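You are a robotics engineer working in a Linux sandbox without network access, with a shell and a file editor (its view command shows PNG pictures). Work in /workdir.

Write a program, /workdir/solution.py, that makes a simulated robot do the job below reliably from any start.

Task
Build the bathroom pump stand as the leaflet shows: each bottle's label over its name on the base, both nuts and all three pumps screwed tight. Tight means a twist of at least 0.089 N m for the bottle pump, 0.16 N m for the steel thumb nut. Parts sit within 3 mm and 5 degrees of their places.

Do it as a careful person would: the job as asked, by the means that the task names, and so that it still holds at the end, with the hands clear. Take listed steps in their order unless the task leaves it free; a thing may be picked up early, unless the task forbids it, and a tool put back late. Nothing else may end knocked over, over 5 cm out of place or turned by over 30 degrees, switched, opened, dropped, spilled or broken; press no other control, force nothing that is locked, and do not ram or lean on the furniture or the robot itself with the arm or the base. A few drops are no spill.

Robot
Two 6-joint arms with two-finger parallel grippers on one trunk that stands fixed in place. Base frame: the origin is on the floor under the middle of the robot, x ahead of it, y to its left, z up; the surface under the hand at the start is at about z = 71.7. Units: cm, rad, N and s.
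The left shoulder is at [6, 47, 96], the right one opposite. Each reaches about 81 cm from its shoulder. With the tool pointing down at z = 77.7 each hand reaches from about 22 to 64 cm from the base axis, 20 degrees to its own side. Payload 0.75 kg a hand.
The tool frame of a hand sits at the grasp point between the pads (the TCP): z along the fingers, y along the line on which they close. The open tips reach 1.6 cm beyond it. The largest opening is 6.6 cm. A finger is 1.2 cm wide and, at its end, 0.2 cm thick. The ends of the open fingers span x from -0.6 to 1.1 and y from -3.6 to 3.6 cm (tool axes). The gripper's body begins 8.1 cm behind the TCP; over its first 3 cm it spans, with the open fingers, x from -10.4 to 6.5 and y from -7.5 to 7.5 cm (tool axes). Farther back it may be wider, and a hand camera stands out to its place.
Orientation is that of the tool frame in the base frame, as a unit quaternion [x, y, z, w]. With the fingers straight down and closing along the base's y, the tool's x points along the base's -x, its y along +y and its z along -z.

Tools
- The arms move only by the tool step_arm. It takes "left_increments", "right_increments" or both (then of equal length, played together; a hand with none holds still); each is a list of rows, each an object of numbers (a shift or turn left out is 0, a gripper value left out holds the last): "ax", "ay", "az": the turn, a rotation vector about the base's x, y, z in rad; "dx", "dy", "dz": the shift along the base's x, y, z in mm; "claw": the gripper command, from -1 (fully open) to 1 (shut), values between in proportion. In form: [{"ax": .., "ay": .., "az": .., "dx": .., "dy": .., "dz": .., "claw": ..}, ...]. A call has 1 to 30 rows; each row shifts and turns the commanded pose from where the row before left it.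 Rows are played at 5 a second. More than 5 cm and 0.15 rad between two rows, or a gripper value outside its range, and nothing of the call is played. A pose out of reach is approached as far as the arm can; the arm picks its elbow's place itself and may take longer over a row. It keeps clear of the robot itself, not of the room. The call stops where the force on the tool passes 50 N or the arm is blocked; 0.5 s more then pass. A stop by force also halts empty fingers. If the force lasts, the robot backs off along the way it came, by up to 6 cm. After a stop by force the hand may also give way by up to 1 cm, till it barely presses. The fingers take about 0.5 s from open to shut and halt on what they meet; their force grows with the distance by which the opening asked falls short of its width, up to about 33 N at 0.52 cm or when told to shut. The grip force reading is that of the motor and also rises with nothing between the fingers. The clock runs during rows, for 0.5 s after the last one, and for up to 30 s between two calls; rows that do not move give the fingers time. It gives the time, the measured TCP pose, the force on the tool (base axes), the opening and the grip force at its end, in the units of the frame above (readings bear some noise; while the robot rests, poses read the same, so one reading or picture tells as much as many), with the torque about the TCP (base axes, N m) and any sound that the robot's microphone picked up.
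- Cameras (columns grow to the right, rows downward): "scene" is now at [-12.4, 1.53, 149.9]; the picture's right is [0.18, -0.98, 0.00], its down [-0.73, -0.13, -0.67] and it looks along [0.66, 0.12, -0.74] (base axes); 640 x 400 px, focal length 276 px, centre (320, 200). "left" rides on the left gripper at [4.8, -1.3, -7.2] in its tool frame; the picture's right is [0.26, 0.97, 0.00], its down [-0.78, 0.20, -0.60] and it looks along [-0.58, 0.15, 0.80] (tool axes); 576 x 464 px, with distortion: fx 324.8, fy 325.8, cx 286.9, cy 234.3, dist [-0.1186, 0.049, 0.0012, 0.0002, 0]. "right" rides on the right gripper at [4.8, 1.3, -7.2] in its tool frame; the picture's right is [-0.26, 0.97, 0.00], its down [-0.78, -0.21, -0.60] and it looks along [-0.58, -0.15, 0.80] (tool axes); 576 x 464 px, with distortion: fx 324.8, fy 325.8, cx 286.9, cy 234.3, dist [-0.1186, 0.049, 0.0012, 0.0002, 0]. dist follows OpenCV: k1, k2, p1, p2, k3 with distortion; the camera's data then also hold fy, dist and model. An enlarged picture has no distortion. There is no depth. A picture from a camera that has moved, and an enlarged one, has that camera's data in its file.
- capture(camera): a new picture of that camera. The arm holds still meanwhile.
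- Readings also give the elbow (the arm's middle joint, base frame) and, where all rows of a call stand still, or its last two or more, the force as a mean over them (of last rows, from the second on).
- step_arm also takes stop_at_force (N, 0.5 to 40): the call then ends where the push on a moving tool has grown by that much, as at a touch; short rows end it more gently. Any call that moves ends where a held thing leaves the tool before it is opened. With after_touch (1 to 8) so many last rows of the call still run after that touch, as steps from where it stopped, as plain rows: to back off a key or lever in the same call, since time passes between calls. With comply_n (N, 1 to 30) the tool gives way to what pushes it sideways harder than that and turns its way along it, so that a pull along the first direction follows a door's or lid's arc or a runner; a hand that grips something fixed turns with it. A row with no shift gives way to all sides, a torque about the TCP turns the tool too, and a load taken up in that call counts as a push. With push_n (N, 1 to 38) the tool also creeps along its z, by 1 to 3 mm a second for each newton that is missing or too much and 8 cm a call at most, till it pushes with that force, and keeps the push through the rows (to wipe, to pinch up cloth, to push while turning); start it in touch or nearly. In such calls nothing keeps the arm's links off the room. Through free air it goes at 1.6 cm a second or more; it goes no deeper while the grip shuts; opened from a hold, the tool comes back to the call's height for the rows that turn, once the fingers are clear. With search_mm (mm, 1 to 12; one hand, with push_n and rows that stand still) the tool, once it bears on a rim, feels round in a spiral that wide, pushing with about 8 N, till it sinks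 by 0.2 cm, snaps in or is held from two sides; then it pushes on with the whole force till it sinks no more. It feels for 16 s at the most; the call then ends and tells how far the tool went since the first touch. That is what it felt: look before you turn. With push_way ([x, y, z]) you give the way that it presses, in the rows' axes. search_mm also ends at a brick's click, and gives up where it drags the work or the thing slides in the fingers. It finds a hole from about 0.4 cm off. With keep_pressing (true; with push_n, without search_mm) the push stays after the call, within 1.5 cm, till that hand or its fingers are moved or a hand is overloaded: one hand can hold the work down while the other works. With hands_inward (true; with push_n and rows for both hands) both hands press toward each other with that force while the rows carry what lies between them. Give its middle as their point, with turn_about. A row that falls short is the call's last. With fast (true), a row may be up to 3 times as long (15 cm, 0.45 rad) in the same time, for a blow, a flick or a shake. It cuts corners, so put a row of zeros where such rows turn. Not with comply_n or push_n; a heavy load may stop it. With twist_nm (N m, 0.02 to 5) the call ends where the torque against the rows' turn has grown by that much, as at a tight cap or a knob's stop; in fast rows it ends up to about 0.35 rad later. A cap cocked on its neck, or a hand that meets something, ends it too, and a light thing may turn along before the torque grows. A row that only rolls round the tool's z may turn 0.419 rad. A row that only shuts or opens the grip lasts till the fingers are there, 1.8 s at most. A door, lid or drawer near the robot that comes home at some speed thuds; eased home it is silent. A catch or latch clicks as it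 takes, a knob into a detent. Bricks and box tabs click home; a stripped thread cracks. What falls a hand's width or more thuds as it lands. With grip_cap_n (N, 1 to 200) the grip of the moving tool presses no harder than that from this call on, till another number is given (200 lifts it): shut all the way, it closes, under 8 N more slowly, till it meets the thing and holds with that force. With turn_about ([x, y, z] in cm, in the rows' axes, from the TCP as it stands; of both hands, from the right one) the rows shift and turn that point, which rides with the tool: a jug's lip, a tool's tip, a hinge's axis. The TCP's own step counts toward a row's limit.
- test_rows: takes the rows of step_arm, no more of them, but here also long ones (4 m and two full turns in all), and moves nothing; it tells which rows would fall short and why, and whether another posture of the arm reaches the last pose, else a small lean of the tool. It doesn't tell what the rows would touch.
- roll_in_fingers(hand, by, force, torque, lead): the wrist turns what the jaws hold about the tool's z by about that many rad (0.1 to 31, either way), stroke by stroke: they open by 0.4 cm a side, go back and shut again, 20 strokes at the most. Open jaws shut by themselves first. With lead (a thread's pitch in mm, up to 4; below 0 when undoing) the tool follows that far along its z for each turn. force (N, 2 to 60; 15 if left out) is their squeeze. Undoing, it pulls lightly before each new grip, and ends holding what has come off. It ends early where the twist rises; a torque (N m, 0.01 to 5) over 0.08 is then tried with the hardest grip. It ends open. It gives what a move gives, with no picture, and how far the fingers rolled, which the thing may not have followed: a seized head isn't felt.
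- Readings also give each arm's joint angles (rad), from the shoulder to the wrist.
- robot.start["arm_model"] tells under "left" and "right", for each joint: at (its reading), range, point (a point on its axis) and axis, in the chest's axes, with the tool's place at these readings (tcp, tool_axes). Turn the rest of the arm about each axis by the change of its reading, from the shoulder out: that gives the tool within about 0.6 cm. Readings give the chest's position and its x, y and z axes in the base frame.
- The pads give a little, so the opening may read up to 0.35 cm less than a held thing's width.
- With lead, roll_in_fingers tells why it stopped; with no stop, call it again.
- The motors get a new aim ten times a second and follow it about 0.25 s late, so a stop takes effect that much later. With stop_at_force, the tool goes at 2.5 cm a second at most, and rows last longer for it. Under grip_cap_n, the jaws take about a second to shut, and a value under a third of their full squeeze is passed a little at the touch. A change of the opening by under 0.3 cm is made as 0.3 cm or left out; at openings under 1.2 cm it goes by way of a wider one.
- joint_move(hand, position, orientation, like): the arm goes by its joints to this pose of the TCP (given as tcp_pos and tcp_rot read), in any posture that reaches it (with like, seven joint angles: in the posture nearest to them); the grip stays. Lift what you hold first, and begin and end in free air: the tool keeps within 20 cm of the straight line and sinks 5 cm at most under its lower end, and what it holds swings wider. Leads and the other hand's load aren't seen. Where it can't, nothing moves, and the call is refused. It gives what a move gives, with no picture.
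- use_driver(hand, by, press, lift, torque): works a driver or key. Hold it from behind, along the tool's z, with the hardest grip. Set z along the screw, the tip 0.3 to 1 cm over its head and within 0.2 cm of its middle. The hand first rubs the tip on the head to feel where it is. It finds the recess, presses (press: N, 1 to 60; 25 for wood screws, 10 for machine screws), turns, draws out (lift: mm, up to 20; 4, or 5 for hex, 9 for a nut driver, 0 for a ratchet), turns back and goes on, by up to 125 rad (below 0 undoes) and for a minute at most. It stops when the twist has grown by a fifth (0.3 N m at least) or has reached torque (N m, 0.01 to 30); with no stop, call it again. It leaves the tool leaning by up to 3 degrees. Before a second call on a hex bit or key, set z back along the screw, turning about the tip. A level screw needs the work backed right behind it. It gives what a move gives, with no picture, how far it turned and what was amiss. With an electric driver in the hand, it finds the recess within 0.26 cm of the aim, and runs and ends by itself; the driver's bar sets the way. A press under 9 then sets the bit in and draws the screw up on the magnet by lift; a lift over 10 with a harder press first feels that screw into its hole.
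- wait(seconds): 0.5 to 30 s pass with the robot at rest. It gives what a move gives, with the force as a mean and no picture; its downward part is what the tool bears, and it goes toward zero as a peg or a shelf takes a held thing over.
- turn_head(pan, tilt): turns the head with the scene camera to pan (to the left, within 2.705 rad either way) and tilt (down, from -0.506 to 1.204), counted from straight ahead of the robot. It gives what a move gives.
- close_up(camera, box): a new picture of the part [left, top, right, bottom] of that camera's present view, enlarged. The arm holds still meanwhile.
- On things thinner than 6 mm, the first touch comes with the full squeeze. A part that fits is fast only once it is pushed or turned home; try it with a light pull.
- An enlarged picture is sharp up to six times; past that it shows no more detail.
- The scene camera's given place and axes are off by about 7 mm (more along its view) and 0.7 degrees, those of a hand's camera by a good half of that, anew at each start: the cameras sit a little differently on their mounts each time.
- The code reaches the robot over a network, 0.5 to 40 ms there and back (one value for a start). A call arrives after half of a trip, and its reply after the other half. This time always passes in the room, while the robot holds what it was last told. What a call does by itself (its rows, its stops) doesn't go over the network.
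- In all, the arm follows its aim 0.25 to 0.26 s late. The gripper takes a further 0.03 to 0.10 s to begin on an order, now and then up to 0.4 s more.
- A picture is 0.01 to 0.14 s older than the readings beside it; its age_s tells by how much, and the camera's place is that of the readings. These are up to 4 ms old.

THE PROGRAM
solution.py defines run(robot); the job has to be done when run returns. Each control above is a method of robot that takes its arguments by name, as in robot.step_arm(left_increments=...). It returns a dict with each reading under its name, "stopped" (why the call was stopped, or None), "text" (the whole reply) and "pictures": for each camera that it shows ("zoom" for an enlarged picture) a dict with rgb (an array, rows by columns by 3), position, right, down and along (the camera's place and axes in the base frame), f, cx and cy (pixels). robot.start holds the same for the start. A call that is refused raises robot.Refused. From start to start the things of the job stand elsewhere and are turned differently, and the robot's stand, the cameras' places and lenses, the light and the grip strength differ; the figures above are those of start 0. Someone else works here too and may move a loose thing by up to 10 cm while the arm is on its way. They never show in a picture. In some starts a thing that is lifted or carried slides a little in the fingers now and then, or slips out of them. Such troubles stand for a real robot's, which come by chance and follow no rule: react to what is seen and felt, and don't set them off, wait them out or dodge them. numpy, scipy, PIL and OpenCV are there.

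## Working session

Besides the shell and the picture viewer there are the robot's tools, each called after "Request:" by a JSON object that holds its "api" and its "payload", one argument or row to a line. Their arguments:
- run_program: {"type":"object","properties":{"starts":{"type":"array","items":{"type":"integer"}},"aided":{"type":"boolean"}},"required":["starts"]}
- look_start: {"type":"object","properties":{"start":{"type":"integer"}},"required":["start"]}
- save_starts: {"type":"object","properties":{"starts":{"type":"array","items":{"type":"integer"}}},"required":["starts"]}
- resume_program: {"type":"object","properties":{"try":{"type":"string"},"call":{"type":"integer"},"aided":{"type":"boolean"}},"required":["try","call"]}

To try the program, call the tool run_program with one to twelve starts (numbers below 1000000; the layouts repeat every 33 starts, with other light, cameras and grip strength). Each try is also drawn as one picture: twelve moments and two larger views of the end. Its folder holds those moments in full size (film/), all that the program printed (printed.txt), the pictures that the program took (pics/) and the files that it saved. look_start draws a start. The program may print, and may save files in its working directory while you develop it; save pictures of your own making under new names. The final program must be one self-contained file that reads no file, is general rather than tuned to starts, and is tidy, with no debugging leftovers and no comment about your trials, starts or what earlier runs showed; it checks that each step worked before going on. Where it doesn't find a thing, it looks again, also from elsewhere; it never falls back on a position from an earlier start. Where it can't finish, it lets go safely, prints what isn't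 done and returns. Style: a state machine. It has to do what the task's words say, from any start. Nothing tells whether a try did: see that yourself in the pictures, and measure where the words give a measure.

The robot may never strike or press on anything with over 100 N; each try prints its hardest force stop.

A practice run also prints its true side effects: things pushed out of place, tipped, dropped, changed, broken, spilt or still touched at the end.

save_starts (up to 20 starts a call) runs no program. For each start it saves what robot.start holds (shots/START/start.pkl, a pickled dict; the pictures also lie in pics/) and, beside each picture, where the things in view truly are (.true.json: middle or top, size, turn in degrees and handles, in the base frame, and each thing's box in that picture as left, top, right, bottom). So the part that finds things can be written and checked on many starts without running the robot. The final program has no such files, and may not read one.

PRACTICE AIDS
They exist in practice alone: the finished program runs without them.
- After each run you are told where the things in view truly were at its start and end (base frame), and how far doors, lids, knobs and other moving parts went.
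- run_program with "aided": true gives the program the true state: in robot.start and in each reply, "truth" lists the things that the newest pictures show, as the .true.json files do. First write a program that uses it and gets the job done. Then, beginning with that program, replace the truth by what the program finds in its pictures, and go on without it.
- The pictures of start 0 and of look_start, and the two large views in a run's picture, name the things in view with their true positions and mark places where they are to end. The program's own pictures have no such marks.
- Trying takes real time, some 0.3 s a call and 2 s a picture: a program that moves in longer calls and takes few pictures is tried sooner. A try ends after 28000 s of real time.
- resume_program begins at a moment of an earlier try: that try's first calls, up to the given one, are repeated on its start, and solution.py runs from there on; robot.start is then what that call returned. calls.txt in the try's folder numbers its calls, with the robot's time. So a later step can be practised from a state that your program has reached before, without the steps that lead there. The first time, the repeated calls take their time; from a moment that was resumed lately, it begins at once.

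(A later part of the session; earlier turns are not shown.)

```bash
            fit = Fit(about_pads, shift(z=-slip) @ pads @ turn_y(tilt), [view], (0.3, 0.1, 0.3, 0.04, 0.08, 0.04),
                      0.6, others, axes=axes)
            best = fit if best is None or fit.quality > best.quality + 0.08 else best
            if best.quality > thing.kind.quality:
                break
        if best.quality < 0.6 * thing.kind.quality:
            raise Mishap(f"the {thing.name} sits oddly in the fingers")
        pads = best.pose
        if thing in self.world.pumps:
            fit = Fit(about_pads, pads, [self.scene(thing.solid.points)], (0.4, 0.4, 0.4, 0.015, 0.08, 0.015), 0.8,
                      others, axes=axes)
            if fit.quality > 0.5 and fit.count > 35:
                pads = pose(pads[:3, 3], fit.pose[:3, :3])
        self.world.move(thing, pads @ inv(grasp.tool @ Driver.PADS))
        arm.load = arm.load._replace(grasp=grasp._replace(tool=inv(thing.pose) @ tool))

    def calibrate(self):
        """Finds the errors of arms and cameras from sights of the base; tells whether they agree."""
        world, free = self.world, (3, 3, 3, 0.15, 0.15, 0.15)
        for arm in self.rig.arms:
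            arm.set_errors(np.zeros(len(ERROR_SPREAD)))
        calibration, views = Calibration(self.rig.arms, levelled(world.base.pose)), []
        points, others = world.base.solid.points[::25], world.solids(world.base)
        for arm in self.rig.arms:
            postures = []

            def wish(toward, joints):
                apart = [norm((joints - q) * (1.5, 1, 1, 1.2, 1, 0.5), axis=-1) for q in postures]
                return 6 * np.clip(0.68 - toward[..., 2], 0, 1) - 4 * np.min(apart + [0 * joints[..., 0] + 1.3], 0)

            while len(postures) < 12 and sum(sight[0] is arm for sight in calibration.sights) < 8:
                view = self.look_at(points, 36, others, wish, [arm], 5, 6)
                if not view:
                    return False
                postures.append(arm.q)
                zone = calibration.base[:2, 3] - 9, calibration.base[:2, 3] + 9
                rests = turned(pose(axes=calibration.base[:3, :3]) @ turn_z(-0.21), 0.45, 0.03)
                starts = [calibration.base] + [m for _, m in candidates(BASE, rests, [Chart(view, zone, world.table)], 3)]
                fit = max((Fit(BASE, start, [view], free, 1.3) for start in starts), key=lambda f: f.quality)
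                if fit.quality > 0.55:
                    calibration.sights.append(calibration.sight(arm, arm.reading, view, fit))
                    views.append((view, fit.pose))
                    calibration.update()
            self.driver.park(arm)
        fit = Fit(BASE, world.base.pose, [self.scene(points)], free, 0.5, others)
        if (len(views) < 12 or np.median(norm(calibration.misfits(), axis=1)) > 4 or fit.quality < 0.5
                or norm(np.cross(unit(fit.pose[:3, 3] - self.overview.eye), world.base.pose[:3, 3] - fit.pose[:3, 3])) > 0.3):
            return False
        self._correct_scene(fit, calibration.base)
        for thing in world.things:
            thing.lose()
        world.table, world.rest = calibration.base[2, 3], None
        world.base.set_pose(calibration.base @ self._read_base(views))
        return True

    def _correct_scene(self, fit, truth):
        """Corrects the scene camera's pose so that what it saw as this fit lies at its true pose."""
        camera, slope = self.scene_reading @ self.scene_error, np.eye(6)
        slope[:3, 3:] = np.cross(np.eye(3), fit.pose[:3, 3] - camera[:3, 3]).T
        weight = 0.1 * slope.T @ fit.information
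        prior = np.diag(1 / np.square([0.7, 0.7, 0.9, 0.012, 0.012, 0.012]))
        change = np.linalg.solve(weight @ slope + prior, weight @ difference(truth, fit.pose))
        self.scene_error = inv(self.scene_reading) @ nudged(camera, change)

    def _read_base(self, views):
        """Reads the coloured names, which lie in the pockets' back halves; gives the turn to the base's front."""
        def tint(x, y):
            strip = spaced((x - 1.7, y, POCKET_FLOOR + 0.05), (x + 1.7, y, POCKET_FLOOR + 0.05), 0.3)
            return warmth([colour for view, where in views
                           for colour in view.look_up(put(where, strip), [BASE.solid.at(where)])] or [np.ones(3)])

        places = np.array([-POCKET_PITCH, 0, POCKET_PITCH])
        tints = {side: [tint(side * x, side * 1.5) for x in places] for side in (1, -1)}
        side = max(tints, key=lambda key: np.ptp(tints[key]))
        self.world.pockets = list(places[np.argsort(tints[side])])
        return turn_z(0 if side == 1 else PI)
E
cat > src/i_job.py <<'E'


# ---------------------------------------------------------------------------------------------
# The job, as a state machine
# ---------------------------------------------------------------------------------------------

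State = enum.Enum("State", "START CALIBRATE REVIEW CHOOSE EXPLORE EXAMINE GRASP CARRY SEAT SET_DOWN RELEASE "
                           "GRIP TURN RECOVER INSPECT GIVE_UP FINISH END")

# A narrow place on a part's way into the stand: the z of the part's end that has to enter it, and
# the heights over the slot at which the part is aimed, to which it is led, and below which it is in.
Gate = collections.namedtuple("Gate", "end above into within")
GATES = {"bottle": [Gate(0, 2.3, 0.5, 1.05)], "plate": [Gate(0, 2.65, 0.8, 1.3)], "nut": [Gate(0, 1.1, -0.3, 0.3)],
         "pump": [Gate(TUBE_END, 10.9, 9.3, 9.85), Gate(TUBE_END, 9.2, 7.6, 8.2), Gate(-2.2, 3.3, 1.7, 2.3)]}
LEEWAYS = {"bottle": np.array([0.02, 0.02, 0.2, 0.03, 0.03, 0.012]), "plate": np.array([0.02, 0.02, 0.2, 0.02, 0.02, 0.004]),
           "nut": np.array([0.02, 0.02, 0.15, 0.03, 0.03, 0.3]), "pump": np.array([0.04, 0.04, 0.2, 0.015, 0.015, 0.3]),
           "holder": np.array([0.1, 0.1, 0.15, 0.012, 0.012, 0.03])}

# A thread: the z of its seat, its pitch, the turn that it takes at least, and the twist to be
# reached; the height, width and force of the grip, and the step of the last turns.
Thread = collections.namedtuple("Thread", "seat pitch run twist height width force step")
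THREADS = {"nut": Thread(NUT_SEAT, 0.1, 28.0, 0.25, 2.05, 2 * NUT_RADIUS, 24, 0.25),
           "pump": Thread(PUMP_SEAT, 0.4, 10.0, 0.18, 2.35, 2 * COLLAR_RADIUS, 14, 0.2)}
SPOUT_LEAD = 0.05


class Job:
    """Each state is a method that does one step, checks it, and gives the next state."""

    def __init__(self, robot):
        self.rig = Rig(robot)
        self.world = World(self.rig.arms[0].shoulder[2])
        self.planner = Planner(self.rig.arms, self.world)
        self.driver = Driver(self.rig, self.planner)
        self.eyes = Eyes(self.rig, self.world, self.driver)
        self.thing = self.pick = self.place = self.aside = None
        self.span, self.free_torques = (0, 0), []
        self.tries = collections.Counter()
        self.calibrated = self.given_up = False

    def run(self):
        state = State.START
        while state is not State.END:
            self.tries[state] += 1
            try:
                state = getattr(self, state.name.lower())()
            except (Mishap, self.rig.robot.Refused) as trouble:
                print(f"{state.name.lower()}: {trouble}")
                state = State.RECOVER

    def start(self):
        """Takes the arms out of the scene camera's sight."""
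        for arm in self.rig.arms:
            self.driver.park(arm)
        self.eyes.turn_head(0.95 if self.tries[State.START] % 2 else 1.05)
        return State.CALIBRATE if self.tries[State.START] < 5 else State.GIVE_UP

    def calibrate(self):
        world = self.world
        large = [world.leaflet, world.holder, world.base, world.plate] + world.bottles
        for thing in large:
            thing.lose()
        self.eyes.find(self.eyes.survey(), large)
        for _ in range(4):
            if world.base.pose is None:
                self.eyes.explore(world.base)
        self.calibrated = world.base.pose is not None and self.eyes.calibrate()
        return State.REVIEW if self.calibrated else State.START

    def review(self):
        self.eyes.review()
        return State.CHOOSE

    def choose(self):
        """Picks what to do next, keeping to the leaflet's order."""
        world = self.world
        step = next(([t for t in step if not t.done] for step in world.steps if not all(t.done for t in step)), [])
        if self.given_up or not step:
            step = [world.holder] if world.holder_away else []
        if not step:
            return State.FINISH if self.given_up else State.INSPECT
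        lost = [t for t in [world.base] + step + [world.holder] + world.parts if t.pose is None]
        if lost and self.tries[State.EXPLORE] < 8 or world.base in lost:
            return self._seek(lost[0])
        if self.tries[State.CHOOSE] > 250:
            return State.GIVE_UP
        self.thing = next((t for t in step if t.slot is not None), None)
        if self.thing:
            return State.GRIP
        if step[0] in world.bottles:
            state = self._sort_bottles(step) or self._make_room()
            if state:
                return state
        known = sorted((t for t in step if t.solid), key=lambda t: norm(t.pose[:3, 3] - world.base.pose[:3, 3]))
        for bold, thing in itertools.product((False, True), known):
            state = self._fetch(thing, bold=bold) or (not bold and self._clear_for(known) if thing is known[-1] else None)
            if state:
                return state
        return self._seek(lost[0]) if len(known) < len(step) else State.GIVE_UP

    def _seek(self, thing):
        self.thing = thing
        return State.EXPLORE if self.tries[State.EXPLORE] < 45 else State.GIVE_UP

    def _sort_bottles(self, bottles):
        """Tells the loose bottles apart by their colours, once each has been examined."""
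        for bottle in bottles:
            if not bottle.examined:
                self.thing = bottle
                return State.EXAMINE if bottle.solid else self._seek(bottle)
        for bottle, found in zip(bottles, sorted((dict(vars(b)) for b in bottles), key=lambda b: b["warmth"])):
            vars(bottle).update(found, name=bottle.name)
        return None

    def _make_room(self):
        """Takes away the small parts that the growing stand would put out of reach."""
        world = self.world
        for thing in world.nuts + world.pumps:
            if thing.solid and thing.solid.gap(world.base.solid, 14) < 14 and not self._stays_in_reach(thing, thing.pose):
                state = self._fetch(thing, functools.partial(self._stays_in_reach, thing)) or self._clear_for([thing])
                if state:
                    return state
        return None

    def _stays_in_reach(self, thing, where):
        others = [t for t in self.world.loose + [self.world.holder] if t is not thing]
        with self.world.supposing([(thing, where)], others, finished=thing in self.world.nuts + self.world.pumps):
            return self.planner.can_take(thing)

    def _fetch(self, thing, aside=None, bold=False):
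        """Plans to bring a thing to its slot, or to a place that aside accepts; gives the state to go on with."""
        if thing.moves > 7:
            return None
        for other in [thing] + self.world.loose:
            if not other.examined and thing.solid.gap(other.solid, 2) < 2:
                self.thing = other
                return State.EXAMINE
        if not thing.front_known:
            aside = aside or (lambda where: where[2, 2] > 0.9)
        route = self.planner.route(thing, aside=aside, bold=bold)
        if route:
            self.thing, self.aside, (self.pick, self.place) = thing, aside, route
        return route and State.GRASP

    def _clear_for(self, things, depth=2):
        """Plans to move something that keeps the hands from one of these things."""
        def frees(thing, blocker, others, where):
            with self.world.supposing([(blocker, where)], others):
                free = self.planner.can_take(thing)
            return free and self._stays_in_reach(blocker, where)

        stuck = []
        for thing in things:
            blockers = self.planner.blockers(thing)
            for blocker in blockers:
                others = [t for t in blockers if t is not blocker]
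                state = self._fetch(blocker, functools.partial(frees, thing, blocker, others))
                if state:
                    return state
            stuck += [t for t in blockers if t not in stuck + things]
        return self._clear_for(stuck, depth - 1) if stuck and depth else None

    def explore(self):
        """Seeks a lost thing: by turns with the arms out of the scene camera's sight, and with a hand."""
        if self.tries[State.EXPLORE] % 9 == 0:
            self.eyes.refuted.clear()
            return State.RECOVER
        self.eyes.explore(self.thing)
        return State.CHOOSE

    def examine(self):
        thing, world = self.thing, self.world
        self.eyes.examine(thing)
        if thing.pose is None:
            raise Mishap(f"the {thing.kind.name} isn't where it was thought")
        slot = world.slot_at(thing, thing.pose) if thing in world.parts else None
        if slot is not None:
            world.mount(thing, slot)
        return State.CHOOSE

    def grasp(self):
        thing, (arm, grasp, _, _, opening, empty_way, loaded_way, _) = self.thing, self.pick
        self.driver.get_clear(arm)
        arm.set_opening(opening)
        self.driver.travel(arm, arm.solve(pose(empty_way[-1]) @ thing.pose @ grasp.tool))
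        if not self.eyes.adjust(thing, [self.eyes.hand(arm, thing.solid.points)], (0.25, 0.25, 0.06, 0.015, 0.015, 0.03)):
            thing.doubt()
            raise Mishap(f"the {thing.name} isn't where it was")
        if thing is self.world.holder and self.world.holder_home is None:
            self.world.holder_home = thing.pose
        thing.moves += 1
        for other in [t for t in self.world.loose if t.solid.gap(thing.solid, 1.5) < 1.5]:
            other.examined = False
        self.driver.reach(arm, thing.pose @ grasp.tool, empty_way)
        held = grasp._replace(tool=inv(thing.pose) @ arm.tool)
        arm.set_opening(0, grip_cap_n=200)
        if not -0.45 < arm.opening - grasp.width < 0.25 or arm.opening < 0.08:
            arm.set_opening(opening)
            raise Mishap(f"the fingers didn't close on the {thing.name}")
        arm.load = Load(thing, held, self.world.body(thing))
        self.driver.pass_through(arm, arm.tool, loaded_way)
        return State.CARRY

    def _replan(self, arm):
        """Looks at the load, and plans its place anew if it sits otherwise than planned; tells if it did."""
        self.eyes.see_load(arm)
        if self.place and norm(difference(arm.load.grasp.tool, self.place.grasp.tool) * (1, 1, 1, 5, 5, 5)) < 0.6:
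            return False
        route = (self.planner.route(self.thing, arm, self.aside, bold=True)
                 or self.planner.route(self.thing, arm, lambda where: True, bold=True))
        if not route:
            raise Mishap(f"there is no place for the {self.thing.name}")
        self.place = route[1]
        return True

    def carry(self):
        arm = self.pick.arm
        self._replan(arm)
        where, way = self.place.where, self.place.loaded_way
        for grasp in (arm.load.grasp, self.place.grasp):
            q = arm.solve(pose(way[-1]) @ where @ grasp.tool)
            if q is not None:
                break
        self.driver.travel(arm, q)
        if self._replan(arm):
            return State.CARRY
        return State.SET_DOWN if self.place.slot is None or self.thing is self.world.holder else State.SEAT

    def set_down(self):
        arm, where, leeway = self.place.arm, self.place.where, LEEWAYS["holder"]
        held = inv(arm.load.grasp.tool)
        self.driver.pass_through(arm, where @ inv(held), self.place.loaded_way[:1])
        arm.steer(held, shift(z=0.5) @ where, leeway, 0.4, 3)
        if arm.press(held, shift(z=-0.1) @ where, leeway)[2, 3] > where[2, 3] + 0.6:
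            raise Mishap(f"the {self.thing.name} doesn't reach the table")
        return State.RELEASE

    def seat(self):
        """Leads the part through the narrow places on its way into the stand."""
        arm, name = self.place.arm, self.thing.kind.name
        self.eyes.see_stand(arm, self.place.where)
        self.driver.pass_through(arm, self._slot() @ arm.load.grasp.tool, self.place.loaded_way[:1])
        for gate in GATES[name]:
            if not any(self._enter(gate, attempt) for attempt in range(6)):
                raise Mishap(f"the {self.thing.name} doesn't go in")
        if self._lower(0, -0.3) > 0.45 and self._feel_in() > 0.45:
            raise Mishap(f"the {self.thing.name} doesn't go home")
        return State.RELEASE

    def _slot(self):
        return self.world.base.pose @ self.place.slot

    def _height(self):
        """How high the part in the hand is over its slot."""
        arm = self.place.arm
        return (arm.tool @ inv(arm.load.grasp.tool))[2, 3] - self._slot()[2, 3]

    def _lower(self, end, height):
        arm, leeway = self.place.arm, LEEWAYS[self.thing.kind.name]
        arm.press(inv(arm.load.grasp.tool) @ shift(z=end), self._slot() @ shift(z=end + height), leeway)
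        return self._height()

    def _feel_in(self):
        """Lets the hand feel round for the opening under a light push."""
        arm = self.place.arm
        self.rig.call("step_arm", **{arm.side + "_increments": [{"dx": 0.0}] * 2}, push_n=5, search_mm=3,
                      push_way=[0, 0, -1])
        arm.forget_command()
        return self._height()

    def _enter(self, gate, attempt):
        """One try to bring the part through a gate; every third try feels round for it."""
        arm, leeway = self.place.arm, LEEWAYS[self.thing.kind.name]
        if attempt or gate is GATES[self.thing.kind.name][0]:
            self.eyes.see_load(arm)
            self.eyes.see_stand(arm, self._slot())
        arm.steer(inv(arm.load.grasp.tool) @ shift(z=gate.end), self._slot() @ shift(z=gate.end + gate.above),
                  leeway, 3 * leeway[0], 8)
        if self._lower(gate.end, gate.into) < gate.within or (attempt % 3 == 2 and self._feel_in() < gate.within):
            return True
        self._lower(gate.end, gate.above + 0.3)
        arm.take_stock()
        return False

    def release(self):
        """Lets go, draws back, and sees whether the thing stays where it was put."""
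        thing, world, arm = self.thing, self.world, self.place.arm
        mounts = self.place.slot is not None and thing is not world.holder
        world.move(thing, self._slot() if mounts else self.place.where)
        if mounts and thing in world.pumps:
            thing.set_pose(pose(thing.pose[:3, 3], levelled(arm.tool @ inv(arm.load.grasp.tool))[:3, :3]))
        for other in [thing] + (world.riders() if thing is world.holder else []):
            other.doubt()
        arm.load = None
        arm.set_opening(self.place.opening)
        self.driver.pass_through(arm, arm.tool, self.place.empty_way)
        if not mounts:
            return State.EXAMINE
        self.eyes.see_stand(arm, thing.pose)
        fit = Fit(thing.kind.shape, thing.pose, [self.eyes.hand(arm, thing.solid.points, 1.5)],
                  (0.15, 0.15, 0.3, 0.03, 0.03, 0.08), 0.4, world.solids(thing))
        slot = world.slot_at(thing, fit.pose)
        if slot is None or fit.quality < 0.75 * thing.kind.quality:
            return State.EXAMINE
        world.mount(thing, slot)
        return State.REVIEW if thing.done else State.GRIP

    def grip(self):
        """Brings the open fingers down round a nut or a pump's collar."""
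        thing, thread, is_pump = self.thing, THREADS[self.thing.kind.name], self.thing in self.world.pumps
        closings = [-PI / 2, PI / 2] if is_pump else np.arange(24) * PI / 12
        found = self.planner.stroke(thing, thread.height, closings, thread.width, 1.7 if is_pump else 0)
        self.tries[thing] += 1
        if not found or self.tries[thing] > 30:
            return State.GIVE_UP
        self.place, *self.span = found
        arm, grasp, way = self.place.arm, self.place.grasp, self.place.empty_way
        self.driver.get_clear(arm)
        if abs(arm.opening - self.place.opening) > 0.3:
            arm.set_opening(self.place.opening)
        self.driver.travel(arm, arm.solve(pose(way[-1]) @ thing.pose @ grasp.tool))
        self.eyes.see_stand(arm, thing.pose)
        view, others = self.eyes.hand(arm, put(thing.pose, box_corners((-3, -3, 0), (3, 3, 4)))), self.world.solids(thing)
        fit = Fit(thing.kind.shape, spout_turn(thing.pose, [view], others) if is_pump else thing.pose, [view],
                  (0.08, 0.08, 0.05, 0.005, 0.005, 0.1), 0.3, others)
        turn = heading((inv(thing.pose) @ fit.pose)[:3, 0]) if is_pump else 0
        if fit.quality < 0.6 * thing.kind.quality:
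            thing.doubt()
            raise Mishap(f"the {thing.name} isn't on its thread")
        self.world.mount(thing, thing.slot @ turn_z(turn))
        if abs(turn) > 0.2:
            return State.GRIP
        self.place = self.place._replace(where=pose(fit.pose[:3, 3], self.place.where[:3, :3]))
        self.driver.reach(arm, self.place.where @ grasp.tool, way)
        return State.TURN

    def turn(self):
        """One stroke: grips, turns clockwise as far as the wrist goes or till it is tight, and lets go."""
        thing, thread, arm = self.thing, THREADS[self.thing.kind.name], self.place.arm
        held, leeway, (back, forth) = inv(self.place.grasp.tool), LEEWAYS["nut"], self.span
        harder = thing.twisted > 1.8 * thread.run
        arm.set_opening(0, grip_cap_n=200 if harder else thread.force)
        if abs(arm.opening - thread.width) > 0.35:
            thing.doubt()
            raise Mishap(f"the fingers didn't close on the {thing.name}")
        start, begun = arm.tool @ held, thing.twisted
        if not thing.twisted:
            self.free_torques = []
        if thing in self.world.pumps and not thing.twisted:
            wanted = (heading(thing.slot[:3, 0]) - SPOUT_LEAD + back + 0.04) % (2 * PI) - back - 0.04
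            if abs(wanted) > 0.04:
                angle = np.clip(wanted, -back, forth)
                arm.press(held, shift(z=1.6) @ start, leeway)
                arm.twist(held, angle)
                self.world.mount(thing, thing.slot @ turn_z(-angle))
                start, forth = start @ turn_z(-angle), forth - angle
        arm.press(held, shift(z=-0.25 if thing.twisted < thread.run / 2 else -0.05) @ start, leeway)
        while forth > 0.05 and not thing.tight:
            angle = min(forth, max(thread.step, min(1.2, thread.run - thing.twisted)))
            torque = arm.twist(held, angle)
            if len(self.free_torques) > 3:
                rise = torque - np.median(self.free_torques[:20])
                thing.tight = rise > thread.twist
            self.free_torques.append(torque)
            forth, thing.twisted = forth - angle, thing.twisted + angle
        angle = thing.twisted - begun
        sunk = thing.slot[2, 3] - thread.seat
        sunk = sunk if thing.tight else min(sunk, thread.pitch * angle / (2 * PI))
        self.world.mount(thing, shift(z=-sunk) @ thing.slot @ turn_z(-angle))
        arm.set_opening(self.place.opening)
        if thing in self.world.nuts and not thing.tight and thing.twisted < 2.6 * thread.run:
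            arm.twist(held, -angle)
            arm.take_stock()
            self.place = self.place._replace(where=shift(z=-sunk) @ self.place.where)
            arm.steer(held, self.place.where, leeway * (1, 1, 0.8, 1, 1, 0.1), 0.08, 4)
            return State.TURN
        self.driver.pass_through(arm, arm.tool, self.planner.escape(arm) or [5 * UP])
        if thing.twisted > 2.6 * thread.run and not thing.tight:
            return State.GIVE_UP
        return State.REVIEW if thing.tight else State.GRIP

    def recover(self):
        """After a mishap: puts down or lets go what is held, and takes the arms out of the way."""
        if self.tries[State.RECOVER] > 40:
            return State.FINISH
        for arm in self.rig.arms:
            if arm.load and arm.opening > 0.6 * arm.load.grasp.width - 0.15:
                self.tries[self.thing, self.thing.moves] += 1
                if self.tries[self.thing, self.thing.moves] < 4:
                    self.driver.park(arm)
                    self.world.move(self.thing, arm.tool @ inv(arm.load.grasp.tool))
                    self.eyes.review()
                    if self.tries[self.thing, self.thing.moves] > 1:
                        self.aside = self.aside or (lambda where: True)
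                    self.place = None
                    return State.CARRY
            if arm.load:
                arm.load = None
                self.thing.lose()
            if arm.opening < 3.2:
                arm.set_opening(arm.opening + 1.2)
            self.driver.park(arm)
        return State.REVIEW if self.calibrated else State.START

    def inspect(self):
        """With the hands clear, sees whether every part is in its place."""
        for arm in self.rig.arms:
            self.driver.park(arm)
        return State.FINISH

    def give_up(self):
        if self.given_up or not self.calibrated:
            return State.FINISH
        self.given_up = True
        return State.CHOOSE

    def finish(self):
        for arm in self.rig.arms:
            with contextlib.suppress(Mishap, self.rig.robot.Refused):
                self.driver.park(arm)
        undone = [f"the {t.name} isn't {'in place' if t.slot is None else 'tight'}" for t in self.world.parts if not t.done]
        undone += ["the holder isn't back in its place"] * self.world.holder_away
        print("Not done: " + "; ".join(undone) if undone else "The pump stand is built.")
        return State.END


def run(robot):
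    Job(robot).run()
E
python3 tools/build.py
```

```text
2367 lines
```

```bash
cd /workdir && ls && wc -l src/*.py && ls dev tools runs | head -150
```

```text
bak
dev
pics
runs
shots
solution.py
src
start0
tools
v
   250 src/a_geometry.py
   168 src/b_parts.py
   144 src/c_view.py
   115 src/d_search.py
   323 src/e_arm.py
   211 src/f_world.py
   335 src/g_plan.py
   393 src/h_eyes.py
   428 src/i_job.py
  2367 total
dev:
a_cal.py
a_fric.py
a_fric2.py
a_fric3.py
base0.py
cache
cal0.pkl
e1.py
e2.py
e3.py
e4.py
e5.py
jt.py
kin0.py
lib.py
m_base.py
m_base2.py
m_base3.py
m_cal.py
m_cal2.py
m_parts.py
mos.py
mosaic.py
p_1.py
p_2.py
pics.py
rec.py
s_1.py
s_2.py
s_3.py
s_4.py
s_5.py
s_col.py
s_leaf.py
st0.pkl
sv.py
t1.py
t2.py
t_cal.py
tw.py
v0.py
vis0.py
x0.py
x1.py
x2.py
x3.py
x4.py
x5.py
x6.py
x7.py

runs:
002_start0
003_start0
004_start0
005_start0
006_start0
006_start13
006_start9
007_start0
007_start1
007_start2
007_start3
007_start4
007_start5
007_start6
007_start7
007_start8
007_start9
008_start10
008_start11
008_start12
008_start13
008_start14
008_start15
008_start16
008_start17
008_start18
008_start19
009_start0
010_start0
011_start0
011_start9
012_start0
013_start0
014_start0
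015_start0
016_start0
017_start0
018_start0
019_start0
020_start0
021_start0
022_start0
023_start0
024_start0
025_start0
026_start0
027_start0

tools:
bak.sh
build.py
crop.py
lay.py
mont.py
x.sh
```

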